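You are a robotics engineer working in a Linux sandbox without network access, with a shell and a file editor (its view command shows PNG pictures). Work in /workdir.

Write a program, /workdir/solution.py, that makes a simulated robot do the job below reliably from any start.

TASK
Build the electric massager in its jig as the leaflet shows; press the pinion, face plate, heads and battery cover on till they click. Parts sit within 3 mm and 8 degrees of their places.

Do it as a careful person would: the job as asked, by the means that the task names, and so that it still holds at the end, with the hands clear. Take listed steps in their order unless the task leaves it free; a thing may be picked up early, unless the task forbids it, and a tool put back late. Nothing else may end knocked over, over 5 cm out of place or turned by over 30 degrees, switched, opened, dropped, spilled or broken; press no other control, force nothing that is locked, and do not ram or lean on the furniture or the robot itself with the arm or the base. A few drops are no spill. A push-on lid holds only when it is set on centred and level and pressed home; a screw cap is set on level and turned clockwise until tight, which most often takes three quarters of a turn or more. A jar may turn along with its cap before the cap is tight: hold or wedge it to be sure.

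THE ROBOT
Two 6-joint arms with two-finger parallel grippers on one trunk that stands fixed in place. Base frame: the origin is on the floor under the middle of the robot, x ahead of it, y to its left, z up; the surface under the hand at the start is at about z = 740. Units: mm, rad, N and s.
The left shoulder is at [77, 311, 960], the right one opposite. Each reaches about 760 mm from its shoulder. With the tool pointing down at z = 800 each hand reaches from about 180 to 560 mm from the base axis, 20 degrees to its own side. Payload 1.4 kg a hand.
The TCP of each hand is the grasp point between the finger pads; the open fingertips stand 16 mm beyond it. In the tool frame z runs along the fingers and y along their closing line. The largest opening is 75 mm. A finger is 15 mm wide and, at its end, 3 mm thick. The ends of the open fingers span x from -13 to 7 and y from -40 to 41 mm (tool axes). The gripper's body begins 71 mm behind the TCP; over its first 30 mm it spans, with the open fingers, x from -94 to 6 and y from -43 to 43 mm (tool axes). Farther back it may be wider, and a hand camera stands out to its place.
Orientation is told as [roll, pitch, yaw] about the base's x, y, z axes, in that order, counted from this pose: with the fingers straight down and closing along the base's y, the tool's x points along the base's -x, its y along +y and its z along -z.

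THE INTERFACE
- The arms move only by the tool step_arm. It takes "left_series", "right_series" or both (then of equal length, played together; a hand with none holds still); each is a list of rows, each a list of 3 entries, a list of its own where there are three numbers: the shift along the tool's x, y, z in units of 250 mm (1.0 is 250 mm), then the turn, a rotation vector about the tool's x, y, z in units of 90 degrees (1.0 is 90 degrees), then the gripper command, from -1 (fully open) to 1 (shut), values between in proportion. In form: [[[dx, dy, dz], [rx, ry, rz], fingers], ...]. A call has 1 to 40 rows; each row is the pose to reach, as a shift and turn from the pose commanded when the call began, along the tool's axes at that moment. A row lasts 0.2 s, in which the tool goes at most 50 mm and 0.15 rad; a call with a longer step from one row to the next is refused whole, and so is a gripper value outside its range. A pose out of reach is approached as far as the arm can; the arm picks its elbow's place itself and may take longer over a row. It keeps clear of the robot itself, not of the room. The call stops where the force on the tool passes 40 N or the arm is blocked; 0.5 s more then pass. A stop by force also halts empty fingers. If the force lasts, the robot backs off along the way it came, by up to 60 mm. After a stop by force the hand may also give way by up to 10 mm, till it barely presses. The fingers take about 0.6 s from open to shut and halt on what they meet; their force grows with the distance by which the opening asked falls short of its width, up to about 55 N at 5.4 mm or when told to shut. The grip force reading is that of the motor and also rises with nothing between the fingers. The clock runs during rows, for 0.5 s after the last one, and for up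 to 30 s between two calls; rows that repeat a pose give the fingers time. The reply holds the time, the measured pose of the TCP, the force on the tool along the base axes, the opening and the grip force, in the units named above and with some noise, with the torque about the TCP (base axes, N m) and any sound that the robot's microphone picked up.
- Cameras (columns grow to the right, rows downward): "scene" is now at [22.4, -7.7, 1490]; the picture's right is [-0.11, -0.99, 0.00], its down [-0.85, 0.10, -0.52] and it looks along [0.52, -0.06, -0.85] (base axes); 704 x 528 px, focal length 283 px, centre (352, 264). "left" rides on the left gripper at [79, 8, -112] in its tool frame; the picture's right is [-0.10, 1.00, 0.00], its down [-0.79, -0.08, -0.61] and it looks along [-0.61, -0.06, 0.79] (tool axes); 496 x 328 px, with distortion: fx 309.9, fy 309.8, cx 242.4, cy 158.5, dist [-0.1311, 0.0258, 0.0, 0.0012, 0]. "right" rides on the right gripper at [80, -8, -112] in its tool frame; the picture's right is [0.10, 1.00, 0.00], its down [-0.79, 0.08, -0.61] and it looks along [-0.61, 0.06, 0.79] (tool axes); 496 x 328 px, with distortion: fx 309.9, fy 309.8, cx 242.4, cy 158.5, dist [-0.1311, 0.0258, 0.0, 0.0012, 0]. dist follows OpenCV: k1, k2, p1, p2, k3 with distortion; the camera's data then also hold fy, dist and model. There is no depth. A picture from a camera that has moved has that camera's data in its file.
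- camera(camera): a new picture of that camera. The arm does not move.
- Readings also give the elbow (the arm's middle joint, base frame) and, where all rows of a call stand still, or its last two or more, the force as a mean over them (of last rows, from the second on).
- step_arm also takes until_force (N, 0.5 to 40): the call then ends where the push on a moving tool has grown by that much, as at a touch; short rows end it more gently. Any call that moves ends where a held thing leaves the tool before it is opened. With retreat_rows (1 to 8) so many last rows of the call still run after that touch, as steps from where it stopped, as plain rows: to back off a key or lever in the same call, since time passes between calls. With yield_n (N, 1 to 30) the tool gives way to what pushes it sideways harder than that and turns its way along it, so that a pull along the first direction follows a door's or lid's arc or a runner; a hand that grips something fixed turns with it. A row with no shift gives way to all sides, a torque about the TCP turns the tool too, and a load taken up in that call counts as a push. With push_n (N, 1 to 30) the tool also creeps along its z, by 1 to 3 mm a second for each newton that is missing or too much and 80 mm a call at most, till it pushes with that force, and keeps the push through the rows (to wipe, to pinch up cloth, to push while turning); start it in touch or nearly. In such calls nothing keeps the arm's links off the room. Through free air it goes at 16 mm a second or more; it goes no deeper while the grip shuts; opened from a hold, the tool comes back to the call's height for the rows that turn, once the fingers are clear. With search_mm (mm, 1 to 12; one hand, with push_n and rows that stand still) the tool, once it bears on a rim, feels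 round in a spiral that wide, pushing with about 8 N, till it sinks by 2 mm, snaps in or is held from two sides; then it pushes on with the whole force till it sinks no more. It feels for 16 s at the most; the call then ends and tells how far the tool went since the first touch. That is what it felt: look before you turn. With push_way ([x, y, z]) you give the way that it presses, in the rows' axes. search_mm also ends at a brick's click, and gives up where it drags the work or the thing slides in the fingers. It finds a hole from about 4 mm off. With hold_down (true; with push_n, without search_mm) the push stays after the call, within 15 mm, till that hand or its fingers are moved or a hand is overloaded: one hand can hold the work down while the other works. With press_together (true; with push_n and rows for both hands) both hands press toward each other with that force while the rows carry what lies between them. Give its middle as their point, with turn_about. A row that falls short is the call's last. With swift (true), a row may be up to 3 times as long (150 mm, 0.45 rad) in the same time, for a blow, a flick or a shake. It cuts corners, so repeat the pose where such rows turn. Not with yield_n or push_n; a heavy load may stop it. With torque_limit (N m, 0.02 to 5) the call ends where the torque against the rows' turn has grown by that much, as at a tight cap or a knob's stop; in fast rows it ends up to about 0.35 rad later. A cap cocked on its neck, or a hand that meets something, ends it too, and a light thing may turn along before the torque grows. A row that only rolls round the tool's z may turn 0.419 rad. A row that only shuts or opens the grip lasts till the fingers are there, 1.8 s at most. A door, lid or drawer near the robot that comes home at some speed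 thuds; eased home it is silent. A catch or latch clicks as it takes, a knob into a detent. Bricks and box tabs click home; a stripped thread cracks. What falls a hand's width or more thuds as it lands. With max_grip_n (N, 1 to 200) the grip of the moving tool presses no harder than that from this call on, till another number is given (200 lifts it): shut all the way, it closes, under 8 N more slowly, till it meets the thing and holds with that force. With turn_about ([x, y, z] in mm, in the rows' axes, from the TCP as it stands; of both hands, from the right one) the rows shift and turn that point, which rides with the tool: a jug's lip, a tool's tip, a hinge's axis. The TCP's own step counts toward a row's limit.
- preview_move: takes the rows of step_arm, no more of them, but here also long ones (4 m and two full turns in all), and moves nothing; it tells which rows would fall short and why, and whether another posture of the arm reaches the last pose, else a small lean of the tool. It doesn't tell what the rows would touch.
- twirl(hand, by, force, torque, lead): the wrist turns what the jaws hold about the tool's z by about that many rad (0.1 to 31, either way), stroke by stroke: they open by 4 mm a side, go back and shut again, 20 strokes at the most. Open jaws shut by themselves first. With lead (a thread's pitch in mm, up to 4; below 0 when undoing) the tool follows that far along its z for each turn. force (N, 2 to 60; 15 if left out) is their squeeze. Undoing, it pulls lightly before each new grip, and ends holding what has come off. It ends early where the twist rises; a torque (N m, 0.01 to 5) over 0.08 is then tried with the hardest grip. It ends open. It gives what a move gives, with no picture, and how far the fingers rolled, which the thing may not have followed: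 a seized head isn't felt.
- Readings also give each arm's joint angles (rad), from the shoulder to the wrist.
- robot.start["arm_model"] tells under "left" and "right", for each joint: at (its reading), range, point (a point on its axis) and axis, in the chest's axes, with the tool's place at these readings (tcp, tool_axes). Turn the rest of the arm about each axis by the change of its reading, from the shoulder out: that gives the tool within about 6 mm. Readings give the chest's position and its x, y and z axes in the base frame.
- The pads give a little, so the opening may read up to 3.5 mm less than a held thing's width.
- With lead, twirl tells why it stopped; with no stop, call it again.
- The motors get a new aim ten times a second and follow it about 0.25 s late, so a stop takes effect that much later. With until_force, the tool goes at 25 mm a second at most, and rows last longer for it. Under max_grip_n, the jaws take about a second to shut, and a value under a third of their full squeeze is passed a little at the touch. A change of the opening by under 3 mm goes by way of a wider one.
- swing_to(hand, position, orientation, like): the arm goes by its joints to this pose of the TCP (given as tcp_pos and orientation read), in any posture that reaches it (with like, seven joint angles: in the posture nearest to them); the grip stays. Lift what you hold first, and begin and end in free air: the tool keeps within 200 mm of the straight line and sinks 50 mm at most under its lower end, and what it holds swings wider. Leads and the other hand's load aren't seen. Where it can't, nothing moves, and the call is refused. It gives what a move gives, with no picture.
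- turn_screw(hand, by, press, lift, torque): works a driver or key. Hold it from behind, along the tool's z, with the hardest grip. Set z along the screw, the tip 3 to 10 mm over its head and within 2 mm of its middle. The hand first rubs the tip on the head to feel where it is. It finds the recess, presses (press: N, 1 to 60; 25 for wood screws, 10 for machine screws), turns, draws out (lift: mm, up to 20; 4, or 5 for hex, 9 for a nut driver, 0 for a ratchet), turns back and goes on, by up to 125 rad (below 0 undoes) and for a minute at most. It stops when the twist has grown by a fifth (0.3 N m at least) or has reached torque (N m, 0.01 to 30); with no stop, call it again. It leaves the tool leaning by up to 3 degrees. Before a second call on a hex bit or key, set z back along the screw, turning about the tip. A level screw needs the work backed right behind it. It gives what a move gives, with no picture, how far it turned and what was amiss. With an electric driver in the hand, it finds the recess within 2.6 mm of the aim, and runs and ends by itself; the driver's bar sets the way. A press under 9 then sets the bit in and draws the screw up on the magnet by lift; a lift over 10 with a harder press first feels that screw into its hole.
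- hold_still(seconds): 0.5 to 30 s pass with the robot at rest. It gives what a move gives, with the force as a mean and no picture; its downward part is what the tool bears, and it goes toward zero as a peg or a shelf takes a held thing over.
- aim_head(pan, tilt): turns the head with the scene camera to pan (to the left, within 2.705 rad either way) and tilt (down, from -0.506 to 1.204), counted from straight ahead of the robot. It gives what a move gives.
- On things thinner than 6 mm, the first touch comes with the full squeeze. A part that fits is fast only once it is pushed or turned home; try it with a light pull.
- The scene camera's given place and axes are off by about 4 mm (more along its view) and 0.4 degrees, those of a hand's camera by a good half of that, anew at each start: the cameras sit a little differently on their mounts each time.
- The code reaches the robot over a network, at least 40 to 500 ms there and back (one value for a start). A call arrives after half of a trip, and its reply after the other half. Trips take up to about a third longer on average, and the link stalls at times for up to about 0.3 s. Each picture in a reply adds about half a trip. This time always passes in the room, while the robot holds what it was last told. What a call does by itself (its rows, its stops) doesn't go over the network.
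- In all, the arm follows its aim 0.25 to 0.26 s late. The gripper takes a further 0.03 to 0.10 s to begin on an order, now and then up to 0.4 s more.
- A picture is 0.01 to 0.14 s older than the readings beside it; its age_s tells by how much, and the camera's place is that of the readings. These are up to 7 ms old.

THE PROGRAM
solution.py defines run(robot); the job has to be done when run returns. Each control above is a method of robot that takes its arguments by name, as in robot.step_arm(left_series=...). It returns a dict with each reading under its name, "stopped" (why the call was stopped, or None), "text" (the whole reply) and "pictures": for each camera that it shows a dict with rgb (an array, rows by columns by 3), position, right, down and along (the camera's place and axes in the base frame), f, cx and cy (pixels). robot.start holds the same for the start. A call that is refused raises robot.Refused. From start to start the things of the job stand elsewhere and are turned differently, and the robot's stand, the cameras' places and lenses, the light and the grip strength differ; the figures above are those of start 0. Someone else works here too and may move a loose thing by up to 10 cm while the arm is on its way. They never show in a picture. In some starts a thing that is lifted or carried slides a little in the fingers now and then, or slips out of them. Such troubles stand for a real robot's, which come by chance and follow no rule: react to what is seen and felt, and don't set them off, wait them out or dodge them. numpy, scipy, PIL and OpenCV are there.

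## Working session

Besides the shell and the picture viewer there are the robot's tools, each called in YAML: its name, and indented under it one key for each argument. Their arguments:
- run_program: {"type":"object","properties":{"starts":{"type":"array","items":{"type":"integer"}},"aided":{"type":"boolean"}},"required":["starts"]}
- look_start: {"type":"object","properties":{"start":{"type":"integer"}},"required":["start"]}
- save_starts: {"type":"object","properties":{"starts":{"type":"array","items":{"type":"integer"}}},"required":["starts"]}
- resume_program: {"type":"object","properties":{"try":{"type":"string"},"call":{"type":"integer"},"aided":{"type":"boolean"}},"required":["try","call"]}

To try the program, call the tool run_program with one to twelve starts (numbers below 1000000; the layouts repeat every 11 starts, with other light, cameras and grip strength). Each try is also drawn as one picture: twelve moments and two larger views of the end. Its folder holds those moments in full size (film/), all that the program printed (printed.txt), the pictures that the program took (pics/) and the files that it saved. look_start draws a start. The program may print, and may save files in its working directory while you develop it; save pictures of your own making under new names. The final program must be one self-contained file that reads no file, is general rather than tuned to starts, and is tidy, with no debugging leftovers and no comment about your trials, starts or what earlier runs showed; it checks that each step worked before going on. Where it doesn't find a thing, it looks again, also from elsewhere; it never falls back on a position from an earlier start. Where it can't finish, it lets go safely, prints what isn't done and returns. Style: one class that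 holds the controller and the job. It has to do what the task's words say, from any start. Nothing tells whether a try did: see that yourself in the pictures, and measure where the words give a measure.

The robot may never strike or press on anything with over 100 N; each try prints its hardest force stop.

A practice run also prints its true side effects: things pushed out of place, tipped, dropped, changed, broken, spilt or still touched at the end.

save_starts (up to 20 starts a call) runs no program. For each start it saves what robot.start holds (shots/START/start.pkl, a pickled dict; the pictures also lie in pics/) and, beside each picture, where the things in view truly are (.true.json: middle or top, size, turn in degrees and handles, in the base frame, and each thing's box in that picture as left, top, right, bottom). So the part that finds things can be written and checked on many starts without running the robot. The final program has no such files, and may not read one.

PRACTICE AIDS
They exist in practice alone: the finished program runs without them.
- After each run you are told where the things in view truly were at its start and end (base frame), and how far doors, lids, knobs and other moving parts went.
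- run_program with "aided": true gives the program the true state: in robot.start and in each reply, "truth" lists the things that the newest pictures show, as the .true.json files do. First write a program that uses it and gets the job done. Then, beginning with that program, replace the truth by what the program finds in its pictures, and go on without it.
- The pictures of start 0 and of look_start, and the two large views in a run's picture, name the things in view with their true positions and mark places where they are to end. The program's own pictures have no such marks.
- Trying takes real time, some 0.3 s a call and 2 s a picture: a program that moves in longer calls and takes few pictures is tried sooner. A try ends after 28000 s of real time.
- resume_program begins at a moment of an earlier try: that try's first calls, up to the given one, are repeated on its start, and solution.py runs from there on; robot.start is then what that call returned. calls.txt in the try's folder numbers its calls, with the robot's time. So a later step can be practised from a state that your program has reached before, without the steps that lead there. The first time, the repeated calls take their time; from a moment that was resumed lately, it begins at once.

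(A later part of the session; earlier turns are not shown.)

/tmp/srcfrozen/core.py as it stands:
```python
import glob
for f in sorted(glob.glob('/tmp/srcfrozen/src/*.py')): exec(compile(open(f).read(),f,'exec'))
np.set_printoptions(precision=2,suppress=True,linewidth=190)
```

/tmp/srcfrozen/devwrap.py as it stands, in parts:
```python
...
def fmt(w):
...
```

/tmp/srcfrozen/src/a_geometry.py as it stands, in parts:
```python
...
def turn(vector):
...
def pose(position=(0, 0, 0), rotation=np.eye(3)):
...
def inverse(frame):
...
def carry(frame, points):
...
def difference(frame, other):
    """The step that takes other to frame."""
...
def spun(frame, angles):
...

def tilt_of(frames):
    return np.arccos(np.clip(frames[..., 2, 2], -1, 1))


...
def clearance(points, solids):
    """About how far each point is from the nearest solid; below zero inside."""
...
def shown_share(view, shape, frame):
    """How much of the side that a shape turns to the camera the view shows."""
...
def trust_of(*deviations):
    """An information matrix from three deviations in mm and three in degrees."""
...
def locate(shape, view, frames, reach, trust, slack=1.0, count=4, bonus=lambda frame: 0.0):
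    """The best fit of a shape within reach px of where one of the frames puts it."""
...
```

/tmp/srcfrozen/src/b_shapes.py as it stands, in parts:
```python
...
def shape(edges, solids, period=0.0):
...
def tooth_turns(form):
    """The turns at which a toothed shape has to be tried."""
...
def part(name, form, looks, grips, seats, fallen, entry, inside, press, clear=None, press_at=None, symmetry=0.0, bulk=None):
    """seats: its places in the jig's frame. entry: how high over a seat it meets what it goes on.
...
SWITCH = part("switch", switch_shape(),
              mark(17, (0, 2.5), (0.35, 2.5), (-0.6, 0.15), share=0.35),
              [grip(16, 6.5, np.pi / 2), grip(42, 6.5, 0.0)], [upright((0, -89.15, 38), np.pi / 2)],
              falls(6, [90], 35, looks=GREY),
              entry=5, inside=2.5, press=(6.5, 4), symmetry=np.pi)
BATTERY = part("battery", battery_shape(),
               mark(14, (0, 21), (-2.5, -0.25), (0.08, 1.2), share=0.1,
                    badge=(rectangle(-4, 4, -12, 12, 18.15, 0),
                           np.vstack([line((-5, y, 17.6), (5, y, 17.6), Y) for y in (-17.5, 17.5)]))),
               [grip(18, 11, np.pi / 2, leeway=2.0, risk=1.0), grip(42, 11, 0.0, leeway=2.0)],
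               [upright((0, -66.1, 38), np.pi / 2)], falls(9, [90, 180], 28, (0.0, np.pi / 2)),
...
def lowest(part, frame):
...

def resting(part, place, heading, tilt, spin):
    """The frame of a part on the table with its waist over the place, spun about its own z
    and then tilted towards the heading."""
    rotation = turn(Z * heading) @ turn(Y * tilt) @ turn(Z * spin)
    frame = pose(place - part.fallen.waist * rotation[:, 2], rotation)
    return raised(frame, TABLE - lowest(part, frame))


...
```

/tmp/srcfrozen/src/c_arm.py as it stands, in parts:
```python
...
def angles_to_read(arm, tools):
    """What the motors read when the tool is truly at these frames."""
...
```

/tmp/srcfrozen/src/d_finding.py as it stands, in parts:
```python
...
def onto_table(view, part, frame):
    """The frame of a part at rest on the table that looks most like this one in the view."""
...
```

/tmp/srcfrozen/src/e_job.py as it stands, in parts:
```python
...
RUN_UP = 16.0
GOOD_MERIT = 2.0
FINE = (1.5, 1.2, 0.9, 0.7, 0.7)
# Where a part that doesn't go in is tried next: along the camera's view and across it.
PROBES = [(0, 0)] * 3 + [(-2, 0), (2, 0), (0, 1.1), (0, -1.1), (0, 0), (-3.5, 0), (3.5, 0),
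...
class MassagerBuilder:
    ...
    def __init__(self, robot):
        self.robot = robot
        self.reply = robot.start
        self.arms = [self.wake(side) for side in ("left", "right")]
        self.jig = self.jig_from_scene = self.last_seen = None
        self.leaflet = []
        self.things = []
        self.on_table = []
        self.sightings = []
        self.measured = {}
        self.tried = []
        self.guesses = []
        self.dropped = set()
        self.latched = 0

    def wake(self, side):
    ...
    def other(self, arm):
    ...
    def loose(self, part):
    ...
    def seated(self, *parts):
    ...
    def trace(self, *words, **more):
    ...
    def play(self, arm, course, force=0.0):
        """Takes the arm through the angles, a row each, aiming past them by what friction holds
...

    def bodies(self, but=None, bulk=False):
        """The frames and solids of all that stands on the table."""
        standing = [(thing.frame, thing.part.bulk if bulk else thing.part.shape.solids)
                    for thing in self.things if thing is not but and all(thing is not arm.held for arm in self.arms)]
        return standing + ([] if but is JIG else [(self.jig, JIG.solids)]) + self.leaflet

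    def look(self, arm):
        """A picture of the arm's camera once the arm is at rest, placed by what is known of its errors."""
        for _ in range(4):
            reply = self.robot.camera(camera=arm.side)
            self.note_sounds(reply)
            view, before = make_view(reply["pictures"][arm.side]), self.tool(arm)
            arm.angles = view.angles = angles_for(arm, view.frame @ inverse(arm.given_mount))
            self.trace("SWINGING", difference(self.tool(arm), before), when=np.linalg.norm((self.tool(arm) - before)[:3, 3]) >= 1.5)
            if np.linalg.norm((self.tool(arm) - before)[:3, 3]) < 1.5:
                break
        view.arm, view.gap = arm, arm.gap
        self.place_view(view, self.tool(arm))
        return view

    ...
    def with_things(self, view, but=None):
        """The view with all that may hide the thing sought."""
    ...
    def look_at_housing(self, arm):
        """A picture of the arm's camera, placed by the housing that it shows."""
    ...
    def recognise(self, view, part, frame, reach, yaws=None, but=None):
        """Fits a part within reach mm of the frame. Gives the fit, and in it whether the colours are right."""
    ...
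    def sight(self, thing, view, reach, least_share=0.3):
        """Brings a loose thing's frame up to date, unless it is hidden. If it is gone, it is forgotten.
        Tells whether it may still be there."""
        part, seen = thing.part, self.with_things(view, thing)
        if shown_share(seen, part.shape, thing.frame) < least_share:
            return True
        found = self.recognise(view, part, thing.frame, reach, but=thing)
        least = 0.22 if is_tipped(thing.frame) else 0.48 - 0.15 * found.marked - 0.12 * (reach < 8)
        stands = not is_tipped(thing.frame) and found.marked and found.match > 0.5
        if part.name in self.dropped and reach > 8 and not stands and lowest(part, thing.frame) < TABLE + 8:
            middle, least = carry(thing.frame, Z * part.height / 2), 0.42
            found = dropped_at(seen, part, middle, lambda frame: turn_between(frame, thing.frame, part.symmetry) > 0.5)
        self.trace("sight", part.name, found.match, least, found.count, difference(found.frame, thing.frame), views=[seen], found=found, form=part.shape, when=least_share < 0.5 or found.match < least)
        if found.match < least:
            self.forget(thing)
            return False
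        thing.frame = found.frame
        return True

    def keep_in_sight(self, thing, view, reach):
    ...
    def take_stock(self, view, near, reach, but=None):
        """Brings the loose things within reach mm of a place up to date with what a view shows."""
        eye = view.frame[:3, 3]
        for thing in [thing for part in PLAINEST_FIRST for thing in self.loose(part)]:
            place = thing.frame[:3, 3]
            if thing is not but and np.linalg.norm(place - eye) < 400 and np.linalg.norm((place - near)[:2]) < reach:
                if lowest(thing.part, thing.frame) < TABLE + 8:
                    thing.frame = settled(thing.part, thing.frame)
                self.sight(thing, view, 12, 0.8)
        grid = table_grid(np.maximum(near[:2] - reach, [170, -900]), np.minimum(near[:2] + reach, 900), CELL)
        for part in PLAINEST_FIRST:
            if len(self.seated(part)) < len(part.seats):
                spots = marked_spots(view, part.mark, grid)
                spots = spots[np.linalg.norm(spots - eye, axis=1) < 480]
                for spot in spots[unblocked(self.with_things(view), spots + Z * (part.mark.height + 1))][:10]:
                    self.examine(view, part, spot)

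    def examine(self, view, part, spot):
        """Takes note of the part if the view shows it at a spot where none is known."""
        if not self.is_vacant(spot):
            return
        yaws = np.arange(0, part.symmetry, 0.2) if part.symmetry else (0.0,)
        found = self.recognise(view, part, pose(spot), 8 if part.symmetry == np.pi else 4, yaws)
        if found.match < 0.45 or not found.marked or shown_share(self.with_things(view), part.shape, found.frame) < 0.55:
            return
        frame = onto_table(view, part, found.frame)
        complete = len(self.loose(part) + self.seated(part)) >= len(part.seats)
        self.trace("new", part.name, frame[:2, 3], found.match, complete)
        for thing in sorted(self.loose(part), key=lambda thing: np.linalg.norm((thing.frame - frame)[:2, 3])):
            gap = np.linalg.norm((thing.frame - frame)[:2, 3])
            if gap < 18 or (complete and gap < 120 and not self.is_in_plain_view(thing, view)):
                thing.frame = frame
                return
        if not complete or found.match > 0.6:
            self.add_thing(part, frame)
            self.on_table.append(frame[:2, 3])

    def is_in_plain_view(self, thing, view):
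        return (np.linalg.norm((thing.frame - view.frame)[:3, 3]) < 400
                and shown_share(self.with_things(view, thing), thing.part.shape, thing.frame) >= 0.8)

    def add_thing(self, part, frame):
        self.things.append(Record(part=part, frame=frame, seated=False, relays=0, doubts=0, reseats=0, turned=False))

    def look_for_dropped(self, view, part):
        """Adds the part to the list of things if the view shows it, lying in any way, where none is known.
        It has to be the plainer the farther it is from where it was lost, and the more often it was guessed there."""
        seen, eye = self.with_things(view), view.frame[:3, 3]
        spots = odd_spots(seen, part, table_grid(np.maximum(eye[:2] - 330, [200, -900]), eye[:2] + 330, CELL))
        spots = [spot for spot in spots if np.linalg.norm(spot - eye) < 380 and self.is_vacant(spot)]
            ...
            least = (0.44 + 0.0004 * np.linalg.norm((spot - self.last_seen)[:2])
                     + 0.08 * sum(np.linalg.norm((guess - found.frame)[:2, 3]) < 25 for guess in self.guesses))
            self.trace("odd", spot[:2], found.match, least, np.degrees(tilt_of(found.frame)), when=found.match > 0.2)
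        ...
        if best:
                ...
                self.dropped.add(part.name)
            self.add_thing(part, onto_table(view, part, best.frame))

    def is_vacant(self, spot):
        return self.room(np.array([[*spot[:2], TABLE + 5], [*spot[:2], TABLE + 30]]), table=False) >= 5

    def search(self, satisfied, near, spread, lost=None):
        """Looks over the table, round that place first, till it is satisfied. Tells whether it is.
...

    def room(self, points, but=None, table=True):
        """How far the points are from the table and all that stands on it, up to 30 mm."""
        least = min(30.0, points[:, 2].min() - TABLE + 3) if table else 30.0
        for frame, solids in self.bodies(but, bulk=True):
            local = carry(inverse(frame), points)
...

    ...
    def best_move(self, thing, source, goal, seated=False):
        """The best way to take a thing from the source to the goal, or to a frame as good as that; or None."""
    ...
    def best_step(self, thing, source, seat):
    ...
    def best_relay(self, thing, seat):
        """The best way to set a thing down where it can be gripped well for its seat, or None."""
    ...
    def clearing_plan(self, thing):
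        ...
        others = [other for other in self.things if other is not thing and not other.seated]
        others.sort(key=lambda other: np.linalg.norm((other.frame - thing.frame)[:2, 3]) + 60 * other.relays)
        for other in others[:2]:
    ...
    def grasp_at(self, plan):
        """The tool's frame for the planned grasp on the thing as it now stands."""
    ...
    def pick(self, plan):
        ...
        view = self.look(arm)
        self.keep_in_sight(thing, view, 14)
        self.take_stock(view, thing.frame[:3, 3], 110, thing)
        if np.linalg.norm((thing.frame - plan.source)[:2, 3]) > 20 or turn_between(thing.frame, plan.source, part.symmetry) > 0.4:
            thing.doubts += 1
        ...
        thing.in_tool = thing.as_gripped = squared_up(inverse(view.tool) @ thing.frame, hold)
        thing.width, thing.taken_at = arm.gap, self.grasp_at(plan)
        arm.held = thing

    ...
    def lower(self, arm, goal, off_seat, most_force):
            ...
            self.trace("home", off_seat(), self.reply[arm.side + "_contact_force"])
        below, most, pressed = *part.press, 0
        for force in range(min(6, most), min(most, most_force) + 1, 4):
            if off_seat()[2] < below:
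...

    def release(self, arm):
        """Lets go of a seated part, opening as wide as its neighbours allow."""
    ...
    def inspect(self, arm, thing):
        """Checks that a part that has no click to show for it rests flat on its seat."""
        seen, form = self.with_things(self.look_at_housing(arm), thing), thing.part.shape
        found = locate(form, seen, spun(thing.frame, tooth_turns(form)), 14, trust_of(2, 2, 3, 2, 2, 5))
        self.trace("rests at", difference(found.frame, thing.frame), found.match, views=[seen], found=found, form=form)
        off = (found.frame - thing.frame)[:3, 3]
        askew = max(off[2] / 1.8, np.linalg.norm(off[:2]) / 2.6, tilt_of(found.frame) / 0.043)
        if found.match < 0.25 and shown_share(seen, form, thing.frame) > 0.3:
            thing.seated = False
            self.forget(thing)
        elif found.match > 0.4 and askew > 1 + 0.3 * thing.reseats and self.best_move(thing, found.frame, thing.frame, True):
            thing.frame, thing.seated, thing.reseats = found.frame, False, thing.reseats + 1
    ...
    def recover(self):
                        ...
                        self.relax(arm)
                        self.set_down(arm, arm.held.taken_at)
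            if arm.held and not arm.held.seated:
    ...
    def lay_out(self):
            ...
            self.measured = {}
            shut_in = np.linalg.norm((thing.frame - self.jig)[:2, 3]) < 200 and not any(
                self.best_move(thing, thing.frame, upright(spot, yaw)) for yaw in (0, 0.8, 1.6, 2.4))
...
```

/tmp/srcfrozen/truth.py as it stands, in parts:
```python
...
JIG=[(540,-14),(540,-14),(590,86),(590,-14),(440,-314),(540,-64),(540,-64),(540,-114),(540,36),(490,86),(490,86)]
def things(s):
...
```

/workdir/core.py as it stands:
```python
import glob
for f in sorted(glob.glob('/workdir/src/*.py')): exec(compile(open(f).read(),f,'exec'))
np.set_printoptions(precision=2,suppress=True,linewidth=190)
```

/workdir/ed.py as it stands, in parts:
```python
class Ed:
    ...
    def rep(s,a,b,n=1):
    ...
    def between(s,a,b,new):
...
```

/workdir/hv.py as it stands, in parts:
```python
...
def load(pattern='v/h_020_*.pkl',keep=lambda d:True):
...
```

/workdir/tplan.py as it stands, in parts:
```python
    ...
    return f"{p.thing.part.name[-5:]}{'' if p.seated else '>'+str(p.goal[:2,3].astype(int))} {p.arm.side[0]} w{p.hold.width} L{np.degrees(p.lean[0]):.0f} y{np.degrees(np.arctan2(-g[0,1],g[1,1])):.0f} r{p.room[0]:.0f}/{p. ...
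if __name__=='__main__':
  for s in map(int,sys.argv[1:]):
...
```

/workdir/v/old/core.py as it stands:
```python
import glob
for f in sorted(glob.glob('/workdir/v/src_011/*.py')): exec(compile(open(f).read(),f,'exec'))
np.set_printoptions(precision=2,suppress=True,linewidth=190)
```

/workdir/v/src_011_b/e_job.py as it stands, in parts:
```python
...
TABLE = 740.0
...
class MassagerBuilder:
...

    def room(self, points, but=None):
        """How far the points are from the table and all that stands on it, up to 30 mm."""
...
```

```bash
cd /workdir; cat > /tmp/e1.py <<'EOF'
from ed import Ed
with Ed('e_job.py') as e:
    e.rep('''GOOD_MERIT = 2.0
''','''GOOD_MERIT = 2.0
SURE_MATCH = 0.6
''')
    e.between('''    def bodies(self, but=None, bulk=False):''','''    def look(self, arm):''','''    def bodies(self, but=None, bulk=False):
        """The frames and solids of all that surely stands on the table; or in bulk, of all that may."""
        standing = [(thing.frame, thing.part.bulk if bulk else thing.part.shape.solids) for thing in self.things
                    if thing is not but and all(thing is not arm.held for arm in self.arms)
                    and (bulk or thing.seated or thing.match > SURE_MATCH)]
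        return standing + ([] if but is JIG else [(self.jig, JIG.solids)]) + self.leaflet

''')
    e.rep('''        thing.frame = found.frame
        return True
''','''        thing.frame, thing.match = found.frame, max(thing.match, found.match)
        return True
''')
    e.between('''    def examine(self, view, part, spot):''','''    def is_in_plain_view(self''','''    def examine(self, view, part, spot):
        """Takes note of the part if the view shows it at a spot where nothing is known for sure."""
        if not self.is_vacant(spot):
            return
        yaws = np.arange(0, part.symmetry, 0.2) if part.symmetry else (0.0,)
        found = self.recognise(view, part, pose(spot), 8 if part.symmetry == np.pi else 4, yaws)
        if found.match < 0.45 or not found.marked or shown_share(self.with_things(view), part.shape, found.frame) < 0.55:
            return
        frame = onto_table(view, part, found.frame)
        rivals = [thing for thing in self.things if not thing.seated and thing.match <= SURE_MATCH and thing.part is not part
                  and apart(thing.frame, frame) < 0.6 * (thing.part.radius + part.radius)]
        if any(rival.match > found.match for rival in rivals):
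            return
        complete = len(self.loose(part) + self.seated(part)) >= len(part.seats)
        self.trace("new", part.name, frame[:2, 3], found.match, complete, [rival.part.name for rival in rivals])
        for thing in sorted(self.loose(part), key=lambda thing: apart(thing.frame, frame)):
            gap = apart(thing.frame, frame)
            if gap < 18 or (complete and gap < 120 and not self.is_in_plain_view(thing, view)):
                thing.frame, thing.match = frame, max(found.match, thing.match * (gap < 18))
                break
        else:
            if complete and found.match <= SURE_MATCH:
                return
            self.add_thing(part, frame, found.match)
            self.on_table.append(frame[:2, 3])
        self.things = [thing for thing in self.things if all(thing is not rival for rival in rivals)]

''')
    e.rep('''    def add_thing(self, part, frame):
        self.things.append(Record(part=part, frame=frame, seated=False, relays=0,''','''    def add_thing(self, part, frame, match):
        self.things.append(Record(part=part, frame=frame, match=match, seated=False, relays=0,''')
    e.rep('''self.add_thing(part, onto_table(view, part, best.frame))''','''self.add_thing(part, onto_table(view, part, best.frame), 1.0)''')
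    e.rep('''        return self.room(np.array([[*spot[:2], TABLE + 5], [*spot[:2], TABLE + 30]]), table=False) >= 5
''','''        points = np.array([[*spot[:2], TABLE + 5], [*spot[:2], TABLE + 30]])
        return all(clearance(carry(inverse(frame), points), solids).min() >= 5 for frame, solids in self.bodies())
''')
    e.rep('''    def room(self, points, but=None, table=True):''','''    def room(self, points, but=None):''')
    e.rep('''        least = min(30.0, points[:, 2].min() - TABLE + 3) if table else 30.0
''','''        least = min(30.0, points[:, 2].min() - TABLE + 3)
''')
    e.rep('''if np.linalg.norm((thing.frame - plan.source)[:2, 3]) > 20 or''','''if apart(thing.frame, plan.source) > 20 or''')
    e.rep('''np.linalg.norm((other.frame - thing.frame)[:2, 3]) + 60''','''apart(other.frame, thing.frame) + 60''')
    e.rep('''np.linalg.norm((guess - found.frame)[:2, 3]) < 25''','''apart(guess, found.frame) < 25''')
    e.rep('''np.linalg.norm((thing.frame - self.jig)[:2, 3]) < 200''','''apart(thing.frame, self.jig) < 200''')
with Ed('a_geometry.py') as e:
    e.rep('''def tilt_of(frames):''','''def apart(frame, other):
    """How far two frames are from each other along the table."""
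    return np.linalg.norm((frame - other)[:2, 3])


def tilt_of(frames):''')
EOF
python3 /tmp/e1.py; grep -n "table=" src/*.py; ls dump; cat /tmp/dumpv.log | grep -v built; cat truth.py | head -30
```

```text
032_start68.pkl
032_start75.pkl
032_start77.pkl
runs/032_start75 diverged at 47: step_arm vs camera
runs/032_start77 diverged at 107: camera vs step_arm
runs/032_start68 diverged at 366: camera vs step_arm
import json,numpy as np
JIG=[(540,-14),(540,-14),(590,86),(590,-14),(440,-314),(540,-64),(540,-64),(540,-114),(540,36),(490,86),(490,86)]
def things(s):
    th={}
    for c in ['scene','right','left']:
        for t in json.load(open(f'/workdir/shots/{s%11}/pics/000_{c}.true.json'))['things']: th[(t['name'],tuple(t['centre']))]=t
    return list(th.values())
def layout(truth):
    keys={tuple(t['centre']) for t in truth}
    return max(range(11),key=lambda s:len(keys&{tuple(t['centre']) for t in things(s)}))
```

```bash
cd /workdir; cat > tinsp.py <<'EOF'
from devwrap import *
import glob
PARTS={p.name:p for p in LEAFLET_ORDER}
def fat(d):
    rgb=d['rgb'].astype('float32');return Record(**{**d,'rgb':rgb,'smooth':cv2.GaussianBlur(rgb,(0,0),0.7)})
def perched(part,seat):
    sizes=np.ptp(part.outline,axis=0)
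    return [seat@pose(Z*part.entry/2,turn(axis*way*np.arcsin(part.entry/size))) for axis,size in ((X,sizes[1]),(Y,sizes[0])) for way in (1,-1)]
if __name__=='__main__':
  for f in sorted(glob.glob(sys.argv[1])):
    for it in pickle.load(open(f,'rb')):
        if it['kind']=='inspect' and it['part'] in('switch','battery'):
            part=PARTS[it['part']];v=fat(it['view']);seat=it['frame'];T=trust_of(2,2,3,2,2,5)
            a=locate(part.shape,v,[seat],14,T)
            b=max([locate(part.shape,v,[fr],14,T) for fr in perched(part,seat)],key=lambda x:x.match)
            print(f[5:-4].replace('start',''),it['n'],part.name[:3],fmt(difference(a.frame,seat)),fmt(a.match),'|',fmt(difference(b.frame,seat)),fmt(b.match))
EOF
sleep 420; ls dump | wc -l; python3 tinsp.py 'dump/034*'
```

```text
16
```

```bash
cd /workdir; ls dump; grep -v built /tmp/dumpv.log | cut -c1-100; pgrep -af dumpv | head
```

```text
032_start68.pkl
032_start75.pkl
032_start77.pkl
032_start78.pkl
032_start79.pkl
032_start80.pkl
032_start81.pkl
032_start82.pkl
032_start83.pkl
032_start84.pkl
032_start85.pkl
032_start86.pkl
033_start87.pkl
033_start88.pkl
033_start89.pkl
033_start90.pkl
runs/032_start75 diverged at 47: step_arm vs camera
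runs/032_start77 diverged at 107: camera vs step_arm
runs/032_start68 diverged at 366: camera vs step_arm
runs/032_start82 diverged at 62: camera vs step_arm
runs/032_start86 diverged at 182: camera vs step_arm
12387 xargs -P2 -I{} sh -c OMP_NUM_THREADS=1 python3 dumpv.py {} >> /tmp/dumpv.log 2>&1
12495 sh -c OMP_NUM_THREADS=1 python3 dumpv.py runs/033_start91 >> /tmp/dumpv.log 2>&1
12498 sh -c OMP_NUM_THREADS=1 python3 dumpv.py runs/033_start92 >> /tmp/dumpv.log 2>&1
```

```bash
cd /workdir; cat > /tmp/e1.py <<'EOF'
from ed import Ed
with Ed('e_job.py') as e:
    e.rep('''        self.measured = {}
        plans = [self.best_step(thing, thing.frame, seat) for thing in self.loose(part)]
''','''        self.measured = {}
        for thing in self.loose(part):
            if not is_on_table(thing):
                return self.best_relay(thing, seat)
        plans = [self.best_step(thing, thing.frame, seat) for thing in self.loose(part)]
''')
    e.rep('''not stands and lowest(part, thing.frame) < TABLE + 8:''','''not stands and is_on_table(thing):''')
    e.rep('''                if lowest(thing.part, thing.frame) < TABLE + 8:
''','''                if is_on_table(thing):
''')
    e.rep('''        thing.width, thing.taken_at = arm.gap, self.grasp_at(plan)
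''','''        thing.width, thing.refuge = arm.gap, self.grasp_at(plan) if is_on_table(thing) else plan.goal @ plan.grasp
''')
    e.rep('''arm.held.taken_at''','''arm.held.refuge''')
    e.rep('''self.best_move(thing, found.frame, thing.frame, True):''','''self.best_move(thing, found.frame, thing.frame):''')
    e.rep('''        below, most, pressed = *part.press, 0
''','''        if is_in_pocket(part) and 1 < off_seat()[2] < part.inside + 1:
            self.jiggle(arm)
            self.trace("jiggled", off_seat(), self.reply[arm.side + "_contact_force"])
        below, most, pressed = *part.press, 0
''')
    e.rep('''    def release(self, arm):''','''    def jiggle(self, arm):
        """Slides the held part to and fro along the pads under a light push, so that a side left on a rim drops in."""
        tool = self.tool(arm)
        shifts = 2.5 * np.sin(np.linspace(0, 2 * np.pi, 13))[:, None] * np.cross(tool[:3, 1], Z)
        self.play(arm, angles_to_read(arm, np.array([pose(shift) @ tool for shift in shifts])), force=3.0)

    def release(self, arm):''')
with Ed('b_shapes.py') as e:
    e.rep('''def resting(part,''','''def is_on_table(thing):
    return lowest(thing.part, thing.frame) < TABLE + 8


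def is_in_pocket(part):
    return part is SWITCH or part is BATTERY


def perched(part, seat):
    """The frames at which a part lies with one side on the rim of its pocket."""
    width, length, _ = np.ptp(part.outline, axis=0)
    return [seat @ pose(Z * part.entry / 2, turn(way * axis * np.arcsin(part.entry / size)))
            for axis, size in ((X, length), (Y, width)) for way in (1, -1)]


def resting(part,''')
EOF
python3 /tmp/e1.py; sed -i 's/thing.taken_at/thing.refuge/' devwrap.py
for f in runs/0{17,21,23,26,3?}*/trace.txt; do awk -v f=$f '/calibrated/{j=$0; sub(/.*\] \[/,"",j)} /PLAN/{p=$0} /RECOVER/{split(p,a,"\\] "); if ($0 ~ / 0\.[0-9]+ /) print substr(f,6,13), $4,$5,$6,$7,$8,$9,$10, "| from", a[3], "to", a[4]}' $f; done | cut -c1-170
```

```text
017_start42/t battery cover 0.00 54.7 [499.3 0.64 896.0] | from 2.5 [568.0 -299.6 to [494.4 38.0
017_start43/t motor 0.00 22.4 [344.7 232.6 906.8]  | from 2.3 [298.6 247.4 to [488.7 113.2
021_start1001 pinion 0.00 9.7 [537.0 14.7 841.5]  | from 2.9 [628.3 308.9 to [538.2 12.8
023_start55/t pinion 0.00 10.1 [628.4 223.0 880.5]  | from 3.0 [639.3 312.8 to [545.6 15.2
032_start68/t battery cover 0.00 52.8 [510.6 -205.6 887.7] | from 1.6 [492.7 -286.8 to [587.3 40.1
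034_start2000 motor 0.00 22.3 [510.4 283.6 795.8]  | from 2.2 [494.4 111.4 to [510.4 280.1
```

```bash
cd /workdir; sleep 575; ls dump | wc -l
```

```text
33
```

```bash
cd /workdir; sed -n '/^1[5-9][0-9] /,/SETBACK the gear won/p' runs/034_start2000/trace.txt | grep -vE "SWINGING|urged|try" | cut -c1-130 | head -34; while pgrep -f dumpv.py >/dev/null; do sleep 5; done; ls dump | wc -l
```

```text
150 t365 sight gear 0.67 0.21 115 [0.07 0.28 0.39 0.10 0.14 0.13] 
150 t365 grasp miss [-0.48 0.59 -0.04 0.06 0.06 -0.02] 
151 t366 gripped 10.7 57.8 
153 t369 held 0.74 0.73 [-0.33 -0.02 0.22 -0.02 0.22 0.06] [-0.14 0.11 0.28 0.08 0.10 -0.06] 
153 t369 align [1.2 -1.9 30.6 -0.47 -0.29 -0.00] [0.00 0.00 0.00] 
155 t372 held 0.74 0.73 [-0.31 -0.06 0.15 -0.08 0.45 -0.12] [-0.27 0.07 0.31 -0.01 0.14 0.12] 
155 t372 align [-1.2 -0.55 19.5 -0.17 0.28 -0.00] [0.00 0.00 0.00] 
156 t376 lowered [-0.97 -0.98 7.8] [-0.70 1.0 0.50] 
157 t377 home [-0.10 -0.28 0.43] [0.40 0.00 3.8] 
158 t378 pressed [-0.58 -0.70 -0.05] [0.40 -0.20 5.4] 4 
158 t378 release 8.0 
162 t383 rests at [0.10 -0.07 0.30 0.08 0.03 0.60] 0.75 
162 t383 PLAN gear True left 12 [25.0 25.0] 441 [8.1 5.2] 3.0 [288.8 159.5] [511.9 93.3] [0.00 0.00] 
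164 t391 sight gear 0.54 0.33 44 [-0.14 12.1 -11.6 -0.01 0.01 10.8] 
166 t395 grasp miss [-1.4 -1.4 -3.7 -0.56 -0.03 -0.31] 
168 t398 grasp miss [0.00 0.13 -3.3 0.02 -0.00 -0.12] 
170 t401 grasp miss [-1.4 -0.26 -3.0 -0.20 0.04 -0.11] 
171 t403 gripped 10.1 58.3 
173 t408 held 0.32 0.27 [-0.17 -0.58 -0.45 0.51 0.55 -1.4] [-0.72 0.20 -0.24 0.13 -0.03 1.4] 
173 t408 align [2.3 0.68 20.1 1.1 0.38 -0.00] [0.00 0.00 0.00] 
175 t412 held 0.36 0.34 [-0.95 2.2 1.9 0.37 0.20 0.38] [0.53 -0.54 0.55 0.11 0.11 -0.38] 
175 t412 align [2.0 -0.92 15.3 0.35 0.06 0.00] [0.00 0.00 0.00] 
177 t415 held 0.34 0.34 [0.12 -0.25 -0.34 0.35 0.30 -0.36] [0.60 -0.33 0.53 0.06 0.13 0.36] 
177 t415 align [0.48 -0.47 15.2 -0.23 0.00 0.00] [0.00 0.00 0.00] 
178 t420 lowered [-0.46 0.19 7.2] [-1.6 1.4 1.1] 
179 t421 home [3.1 -0.59 5.2] [-1.9 0.60 5.8] 
180 t422 pressed [2.9 -0.39 4.7] [0.50 0.50 8.2] 4 
181 t422 held 0.33 0.33 [0.43 -0.60 -0.71 0.19 0.25 -0.08] [0.33 -0.42 0.62 0.11 0.07 0.08] 
181 t422 align [2.8 -1.0 5.5 -0.20 -0.67 0.00] [0.00 0.00 0.00] 
183 t428 lowered [-2.0 2.4 7.7] [0.80 0.40 1.6] 
184 t429 home [1.5 1.6 6.3] [0.70 0.00 6.7] 
185 t430 pressed [1.6 2.4 5.5] [0.00 1.0 7.3] 4 
186 t430 held 0.35 0.30 [0.82 -1.5 -1.8 0.37 0.33 1.7] [-0.02 -0.17 -0.01 0.02 -0.04 -1.7] 
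186 t430 align [2.2 1.0 2.9 0.12 -0.34 0.00] [0.00 0.00 0.00] 
36
```

```bash
cd /workdir; python3 - <<'EOF'
from ed import Ed
with Ed('e_job.py') as e:
    e.rep('''        self.keep_in_sight(thing, view, 14)
        self.take_stock(view, thing.frame[:3, 3], 110, thing)''','''        self.keep_in_sight(thing, view, 14 if is_on_table(thing) else 5)
        self.take_stock(view, thing.frame[:3, 3], 110, thing)''')
EOF
sed -i '/^def perched/,+2d' tinsp.py; python3 tinsp.py 'dump/03[34]*' | cut -c1-140
```

```text
033_87 266 swi [0.80 -0.03 0.31 -0.20 -0.47 0.64] 0.72 | [-1.4 -0.01 0.49 -0.11 4.5 0.15] 0.64
033_87 301 bat [-0.09 -0.17 0.28 -0.80 -0.30 0.35] 0.81 | [-0.19 -1.4 1.2 -16.2 -0.11 0.42] 0.72
033_88 291 swi [0.36 -0.14 0.14 -0.57 0.04 0.16] 0.62 | [-2.1 -0.19 0.42 -0.49 4.9 0.78] 0.52
033_88 323 bat [-0.33 -0.22 -0.01 -1.5 -0.09 -0.71] 0.68 | [-0.35 -1.4 0.85 -17.3 0.18 -0.05] 0.68
033_89 283 swi [0.68 -0.03 0.53 -0.01 -0.04 -0.23] 0.74 | [-1.3 0.02 0.67 0.24 4.8 0.18] 0.63
033_89 329 bat [0.21 -0.50 0.82 -0.10 0.05 0.51] 0.78 | [-1.1 -0.74 0.91 -0.45 5.1 6.0] 0.72
033_90 321 swi [0.90 0.13 0.32 -0.01 -0.70 0.98] 0.75 | [-0.29 -0.14 -0.75 -0.50 7.3 -0.07] 0.60
033_90 352 bat [0.96 0.52 0.22 -0.09 -0.06 -0.29] 0.88 | [-1.6 0.25 -1.8 -0.10 8.2 -1.5] 0.81
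033_91 296 swi [0.24 -0.21 0.37 -0.00 -0.37 0.08] 0.69 | [-1.8 -0.18 0.47 0.20 4.4 0.64] 0.58
033_91 323 bat [0.12 -0.01 0.16 -0.14 0.05 0.46] 0.85 | [0.03 -0.85 1.3 -16.0 -0.44 -0.22] 0.75
033_92 291 swi [0.41 0.46 0.75 0.34 -0.17 -0.21] 0.77 | [-1.6 0.51 0.72 0.52 5.1 0.40] 0.64
033_92 307 bat [0.20 -0.50 0.81 -0.61 0.18 0.34] 0.90 | [-1.3 -1.0 1.5 -0.83 6.0 4.0] 0.84
033_93 318 swi [0.21 -0.07 0.78 -0.55 -0.42 -0.08] 0.60 | [-1.9 -0.09 0.82 -0.58 5.3 0.61] 0.52
033_93 337 bat [-0.43 0.27 -0.10 -0.97 0.05 0.26] 0.73 | [-0.52 -1.2 0.95 -16.5 0.24 -0.23] 0.71
033_94 312 swi [-0.17 -0.50 0.96 -0.41 0.07 -0.32] 0.70 | [-0.02 0.91 3.2 18.7 0.20 0.45] 0.60
033_94 339 bat [0.11 0.07 0.26 0.05 0.14 -0.28] 0.87 | [-1.3 -0.50 0.75 -0.24 5.6 5.0] 0.78
033_95 270 swi [0.87 0.04 0.41 -0.29 -0.49 0.32] 0.74 | [-0.36 0.11 -0.27 -0.21 6.0 0.72] 0.58
033_95 291 bat [-0.15 -0.11 0.65 -0.24 0.15 0.49] 0.88 | [-1.5 -0.48 1.00 -0.25 5.2 5.3] 0.82
033_96 284 swi [0.14 0.56 0.48 0.16 -0.54 0.76] 0.75 | [-1.2 0.45 -0.14 -0.19 6.2 0.40] 0.64
033_96 323 bat [0.46 0.02 0.13 -0.99 0.04 -0.29] 0.80 | [0.43 -1.4 1.3 -16.3 0.16 -0.47] 0.73
033_97 258 swi [0.15 0.00 0.80 -0.13 -0.31 1.1] 0.72 | [-1.9 -0.05 0.87 -0.21 4.8 0.75] 0.60
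033_97 300 bat [0.07 0.32 0.35 0.53 -0.27 -0.10] 0.78 | [0.10 -1.1 0.86 -16.2 -0.46 0.47] 0.70
033_98 260 swi [1.1 -0.10 0.35 -0.59 3.8 1.8] 0.69 | [-0.97 0.04 1.8 -0.26 5.7 1.6] 0.73
034_100 262 swi [0.53 0.12 0.18 0.12 -0.19 -0.22] 0.70 | [-2.4 -0.11 1.1 -0.20 4.5 0.47] 0.60
034_100 298 bat [0.27 -0.12 0.50 0.33 0.07 0.53] 0.75 | [1.7 -0.86 1.1 0.22 -5.2 -5.5] 0.66
034_101 317 swi [0.90 0.22 0.43 0.28 -0.67 0.72] 0.79 | [-0.28 0.03 -0.20 -0.17 5.6 0.06] 0.66
034_101 348 bat [1.0 0.38 0.02 -0.16 -0.29 -0.33] 0.90 | [-1.2 0.20 -0.84 -0.37 5.2 -1.2] 0.88
034_103 325 swi [0.36 -0.03 0.40 -0.39 -0.32 -0.55] 0.65 | [-1.8 0.02 0.44 -0.15 4.6 -0.01] 0.57
034_103 344 bat [0.17 0.12 0.79 -0.35 -0.03 0.75] 0.87 | [-1.4 -0.31 1.5 -0.36 5.9 4.4] 0.81
034_104 270 swi [0.91 0.27 0.20 -0.25 -0.18 -0.31] 0.70 | [-1.4 0.28 0.44 -0.20 5.0 0.23] 0.60
034_104 287 bat [0.26 0.23 0.49 0.75 -0.01 -0.23] 0.76 | [0.26 -1.4 1.00 -16.6 0.05 -0.21] 0.73
034_105 271 swi [-0.23 0.02 0.63 -0.93 0.16 0.10] 0.68 | [-1.1 -0.11 0.82 -0.59 4.4 5.8] 0.57
034_105 290 bat [-0.51 0.25 0.43 0.50 0.36 0.55] 0.75 | [1.1 -1.0 1.6 0.22 -5.4 -5.1] 0.66
034_106 281 swi [0.18 -0.20 0.87 0.06 -0.18 0.20] 0.68 | [-1.8 -0.11 0.75 0.35 4.0 0.57] 0.57
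034_106 309 bat [0.02 -0.02 0.61 0.48 0.06 0.18] 0.76 | [-1.4 -0.58 1.1 0.27 5.3 5.3] 0.67
034_2000 425 swi [1.1 0.25 1.2 -0.39 0.98 0.02] 0.56 | [-0.83 0.32 1.6 -0.36 6.0 -0.48] 0.68
034_2000 459 bat [2.4 5.3 5.1 -0.68 -0.44 0.20] 0.72 | [2.1 1.5 7.5 -16.9 -0.20 0.80] 0.53
034_2000 501 bat [0.49 0.03 0.11 -0.51 0.12 0.16] 0.78 | [0.54 -0.62 0.95 -16.2 0.37 1.1] 0.73
034_2001 302 swi [-0.21 0.45 0.80 -0.02 -0.65 0.81] 0.60 | [-0.51 0.79 3.3 0.36 -7.7 1.4] 0.52
034_2001 338 bat [-0.02 -0.05 0.57 0.20 -0.17 -0.07] 0.75 | [-0.02 -2.0 0.84 -16.0 -0.27 0.02] 0.72
034_2002 343 swi [1.8 -0.09 4.5 0.15 -0.26 -0.16] 0.64 | [2.8 -0.24 5.9 -0.10 -5.8 -0.54] 0.67
034_2003 321 swi [0.87 1.8 1.1 -0.27 0.99 0.65] 0.45 | [0.31 -2.4 3.0 -19.4 -0.43 0.64] 0.75
034_2003 357 bat [-0.01 0.61 2.4 0.22 -0.10 0.27] 0.58 | [0.39 2.0 3.8 17.4 -0.67 -0.27] 0.82
034_2003 383 bat [0.04 0.30 2.6 0.52 0.00 -0.19] 0.60 | [0.14 2.3 3.4 17.4 -0.12 -0.32] 0.84
034_2003 408 bat [-0.22 0.38 2.8 -0.76 -0.18 2.0] 0.59 | [-0.04 1.7 3.0 17.5 -0.23 1.3] 0.80
034_99 272 swi [0.17 -0.12 0.60 0.10 -0.08 -0.34] 0.69 | [-1.8 -0.07 0.77 0.35 5.0 0.18] 0.58
034_99 309 bat [-0.54 -0.30 0.57 0.29 -0.03 0.28] 0.69 | [-0.56 -1.8 0.59 -17.2 0.02 -0.27] 0.65
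```

```bash
cd /workdir; python3 - <<'EOF'
from ed import Ed
with Ed('e_job.py') as e:
    e.rep('''        seen, form = self.with_things(self.look_at_housing(arm), thing), thing.part.shape
        found = locate(form, seen, spun(thing.frame, tooth_turns(form)), 14, trust_of(2, 2, 3, 2, 2, 5))
''','''        seen, form = self.with_things(self.look_at_housing(arm), thing), thing.part.shape
        trust = trust_of(2, 2, 3, 2, 2, 5)
        fits = [locate(form, seen, spun(thing.frame, tooth_turns(form)), 14, trust)]
        if is_in_pocket(thing.part):
            fits += [locate(form, seen, [frame], 14, trust) for frame in perched(thing.part, thing.frame)]
        found = max(fits, key=lambda found: found.match + 0.03 * (found is fits[0]))
''')
EOF
cat > tstock.py <<'EOF'
from tinsp import *
class B(MassagerBuilder):
    def __init__(s): s.things=[];s.arms=[];s.on_table=[];s.dropped=set();s.log=[]
    def trace(s,*w,**k):
        if w[0]=='new' and len(w)>5 and w[5]: s.log.append(' '.join(map(fmt,w)))
for f in sorted(glob.glob(sys.argv[1]))[int(sys.argv[2])::2]:
    b=B();t0=time.process_time();n=int(f.split('start')[-1][:-4]);done=None
    for it in pickle.load(open(f,'rb')):
        if it['kind']!='stock': continue
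        b.jig,b.leaflet=it['jig'],it['leaflet'];b.take_stock(fat(it['view']),it['near'],it['reach'])
        if all(len(b.loose(p))>=len(p.seats) for p in LEAFLET_ORDER): done=it['n'];break
    truth=[(KIND[t['name']],np.array(t['centre'][:2])) for t in T.things(n) if t['name'] in KIND]
    ghosts=[(t.part.name,fmt(t.frame[:2,3]),fmt(t.match)) for t in b.things if not any(p is t.part and np.linalg.norm(c-t.frame[:2,3])<25 for p,c in truth)]
    missing=[(p.name,fmt(c)) for p,c in truth if not any(p is t.part and np.linalg.norm(c-t.frame[:2,3])<25 for t in b.things)]
    print(f[5:-4],done,'cpu %.0f'%(time.process_time()-t0),'ghosts',ghosts,'missing',missing,'unsure',[(t.part.name,fmt(t.match)) for t in b.things if t.match<=0.6],b.log,flush=True)
EOF
export OMP_NUM_THREADS=1; (python3 tstock.py 'dump/*' 0 > /tmp/ts0 2>&1 &  python3 tstock.py 'dump/*' 1 > /tmp/ts1 2>&1; wait); sort /tmp/ts0 /tmp/ts1 | cut -c1-330 | tr -d "'"
```

```text
032_start68 39 cpu 15 ghosts [(switch, [641.0 487.3], 0.60)] missing [] unsure [(switch, 0.60)] []
032_start75 None cpu 25 ghosts [] missing [(battery cover, [569.0 -296.0])] unsure [] []
032_start77 54 cpu 22 ghosts [(head, [545.5 -288.8], 0.70)] missing [] unsure [] []
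032_start78 50 cpu 22 ghosts [] missing [] unsure [(head, 0.59)] []
032_start79 47 cpu 20 ghosts [(switch, [649.5 490.3], 0.73)] missing [] unsure [] []
032_start80 51 cpu 21 ghosts [] missing [] unsure [] []
032_start81 53 cpu 22 ghosts [] missing [] unsure [(head, 0.50), (motor, 0.47)] []
032_start82 None cpu 25 ghosts [] missing [(switch, [563.0 391.0])] unsure [(pinion, 0.49)] []
032_start83 59 cpu 31 ghosts [] missing [] unsure [] [new face plate [363.2 -291.8] 0.78 False [battery cover]]
032_start84 47 cpu 20 ghosts [] missing [] unsure [] []
032_start85 50 cpu 26 ghosts [] missing [] unsure [] []
032_start86 50 cpu 19 ghosts [] missing [] unsure [] []
033_start87 45 cpu 19 ghosts [] missing [] unsure [(motor, 0.60)] [new switch [434.7 209.8] 0.50 False [head], new head [430.1 205.6] 0.72 False [switch]]
033_start88 59 cpu 24 ghosts [(head, [550.4 -292.4], 0.61)] missing [] unsure [(head, 0.49)] []
033_start89 43 cpu 23 ghosts [] missing [] unsure [(battery, 0.57)] []
033_start90 48 cpu 20 ghosts [(switch, [643.5 490.7], 0.72)] missing [] unsure [(head, 0.52)] []
033_start91 50 cpu 20 ghosts [] missing [] unsure [] []
033_start92 60 cpu 33 ghosts [] missing [] unsure [(head, 0.52)] []
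033_start93 87 cpu 43 ghosts [] missing [] unsure [(motor, 0.49)] []
033_start94 50 cpu 25 ghosts [] missing [] unsure [] []
033_start95 47 cpu 16 ghosts [] missing [] unsure [] []
033_start96 43 cpu 14 ghosts [] missing [] unsure [] []
033_start97 48 cpu 20 ghosts [] missing [] unsure [] []
033_start98 42 cpu 18 ghosts [] missing [] unsure [(head, 0.57)] [new head [429.5 204.4] 0.66 False [switch]]
034_start100 43 cpu 23 ghosts [] missing [] unsure [] []
034_start101 49 cpu 23 ghosts [(switch, [645.4 491.8], 0.70)] missing [] unsure [] []
034_start102 46 cpu 21 ghosts [] missing [] unsure [] [new battery cover [732.7 -178.4] 0.46 False [gear], new face plate [766.4 -199.8] 0.72 False [battery cover]]
034_start103 68 cpu 35 ghosts [] missing [] unsure [(head, 0.49), (motor, 0.56)] []
034_start104 43 cpu 15 ghosts [] missing [] unsure [(motor, 0.48), (gear, 0.54)] []
034_start105 45 cpu 28 ghosts [] missing [] unsure [] []
034_start106 53 cpu 20 ghosts [] missing [] unsure [] []
034_start2000 51 cpu 21 ghosts [(gear, [288.8 159.5], 0.57)] missing [] unsure [(gear, 0.57), (head, 0.59), (battery, 0.55)] []
034_start2001 45 cpu 16 ghosts [] missing [] unsure [(pinion, 0.52)] []
034_start2002 44 cpu 15 ghosts [(head, [547.4 -292.5], 0.65)] missing [] unsure [] []
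034_start2003 44 cpu 16 ghosts [] missing [] unsure [] []
034_start99 43 cpu 14 ghosts [(head, [546.9 -293.3], 0.72)] missing [] unsure [] []
```

```bash
cd /workdir; grep -E "new gear|sight gear.* 44 " runs/034_start2000/trace.txt | cut -c1-120; python3 rp.py runs/034_start2000 164 166 173 $(grep -E "new gear .28" runs/034_start2000/trace.txt | head -1 | awk '{print $1}') 255 280
```

```text
 35 t81 new gear [357.5 268.8] 0.79 False 
 35 t81 new gear [288.8 159.5] 0.57 False 
 37 t91 new gear [299.1 182.0] 0.83 False 
 42 t106 new gear [436.8 347.9] 0.56 False 
 42 t106 new gear [558.7 363.4] 0.67 True 
164 t391 sight gear 0.54 0.33 44 [-0.14 12.1 -11.6 -0.01 0.01 10.8] 
```

View /workdir/v/m.png

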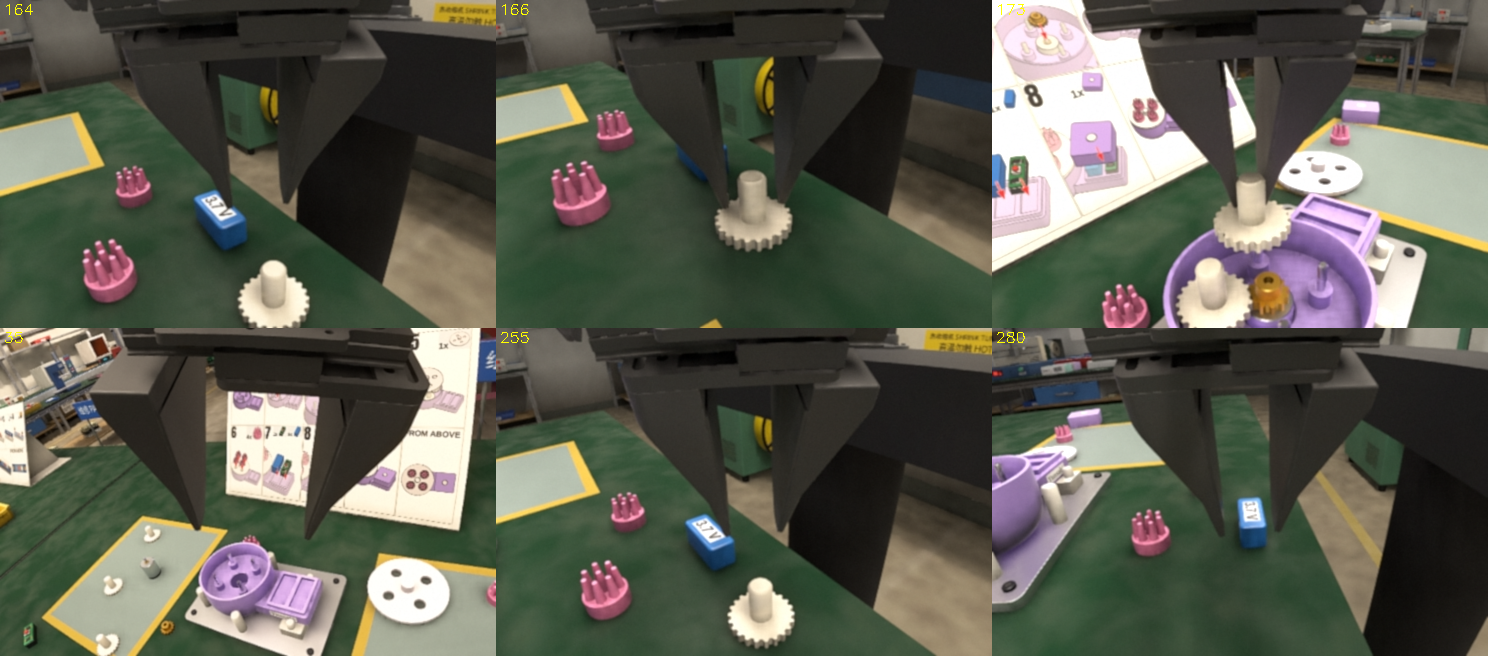

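```bash
cd /workdir; cat > an31.py <<'EOF'
import sys,glob,re,numpy as np
rows={}
for pat in sys.argv[1:]:
  for d in sorted(glob.glob(pat)):
    try: L=open(d+'/trace.txt').read().split('\n')
    except: continue
    key=None;seq=None
    for l in L:
        m=re.search(r'PLAN (.*?) (True|False) \w+ (\d+)',l)
        if m:
            seq=dict(m=[],tries=0,run=d[5:].replace('start','')+':'+l.split()[0]);rows.setdefault(m[1],[]).append(seq)
        m=re.search(r' held (\S+) (\S+)',l)
        if m and seq and 'INCOM' not in l: seq['m'].append(max(float(m[1]),float(m[2])))
        if ' try ' in l: seq['tries']+=1
for k,r in rows.items():
    r=[x for x in r if x['m']];r.sort(key=lambda x:np.median(x['m']))
    print(k,len(r),np.round(np.percentile([np.median(x['m']) for x in r],[5,50,95]),2),'tries',np.bincount([x['tries'] for x in r]),' '.join(f"{x['run']}={np.median(x['m']):.2f}/{x['tries']}" for x in r[:4]))
    print('     many:',' '.join(f"{x['run']}={np.median(x['m']):.2f}/{x['tries']}" for x in r if x['tries']>4))
EOF
python3 an31.py 'runs/02[1-9]_*' 'runs/03*'
```

```text
motor 65 [0.44 0.57 0.73] tries [ 0 65] 021_1002:58=0.42/1 034_104:43=0.43/1 021_1007:56=0.43/1 023_58:84=0.43/1
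     many: 
pinion 60 [0.5  0.62 0.7 ] tries [ 0 47 13] 021_1007:86=0.40/1 023_57:57=0.48/1 032_68:55=0.51/1 034_104:59=0.51/1
     many: 
gear 245 [0.61 0.71 0.78] tries [  0 237   6   1   0   0   0   0   0   0   0   0   0   0   1] 034_2000:162=0.34/14 034_2001:182=0.49/1 021_1002:211=0.54/1 033_89:150=0.57/1
     many: 034_2000:162=0.34/14
face plate 59 [0.69 0.81 0.89] tries [ 0 51  6  2] 023_58:208=0.60/1 032_75:150=0.69/1 032_78:165=0.69/3 033_91:170=0.69/1
     many: 
head 236 [0.44 0.56 0.65] tries [  0 236] 021_1002:292=0.40/1 033_95:175=0.43/1 033_97:200=0.43/1 021_1002:269=0.43/1
     many: 
switch 59 [0.48 0.58 0.69] tries [ 0 44 10  2  0  1  0  0  1  0  0  0  0  0  1] 023_62:237=0.47/2 032_75:239=0.48/1 034_2002:343=0.48/14 026_72:260=0.48/1
     many: 034_2002:343=0.48/14 034_106:248=0.51/5 033_94:259=0.66/8
battery 60 [0.58 0.77 0.88] tries [ 0 50  8  2] 034_2003:357=0.51/1 034_2003:383=0.56/1 032_68:329=0.57/1 023_57:338=0.58/1
     many: 
battery cover 56 [0.57 0.78 0.84] tries [ 0 31 13  7  1  2  0  0  1  0  0  0  0  0  1] 021_1003:434=0.56/1 023_57:369=0.56/1 032_75:291=0.56/2 033_90:362=0.57/1
     many: 034_2000:501=0.76/14 026_72:308=0.77/5 034_2003:408=0.78/5 033_94:339=0.81/8
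```

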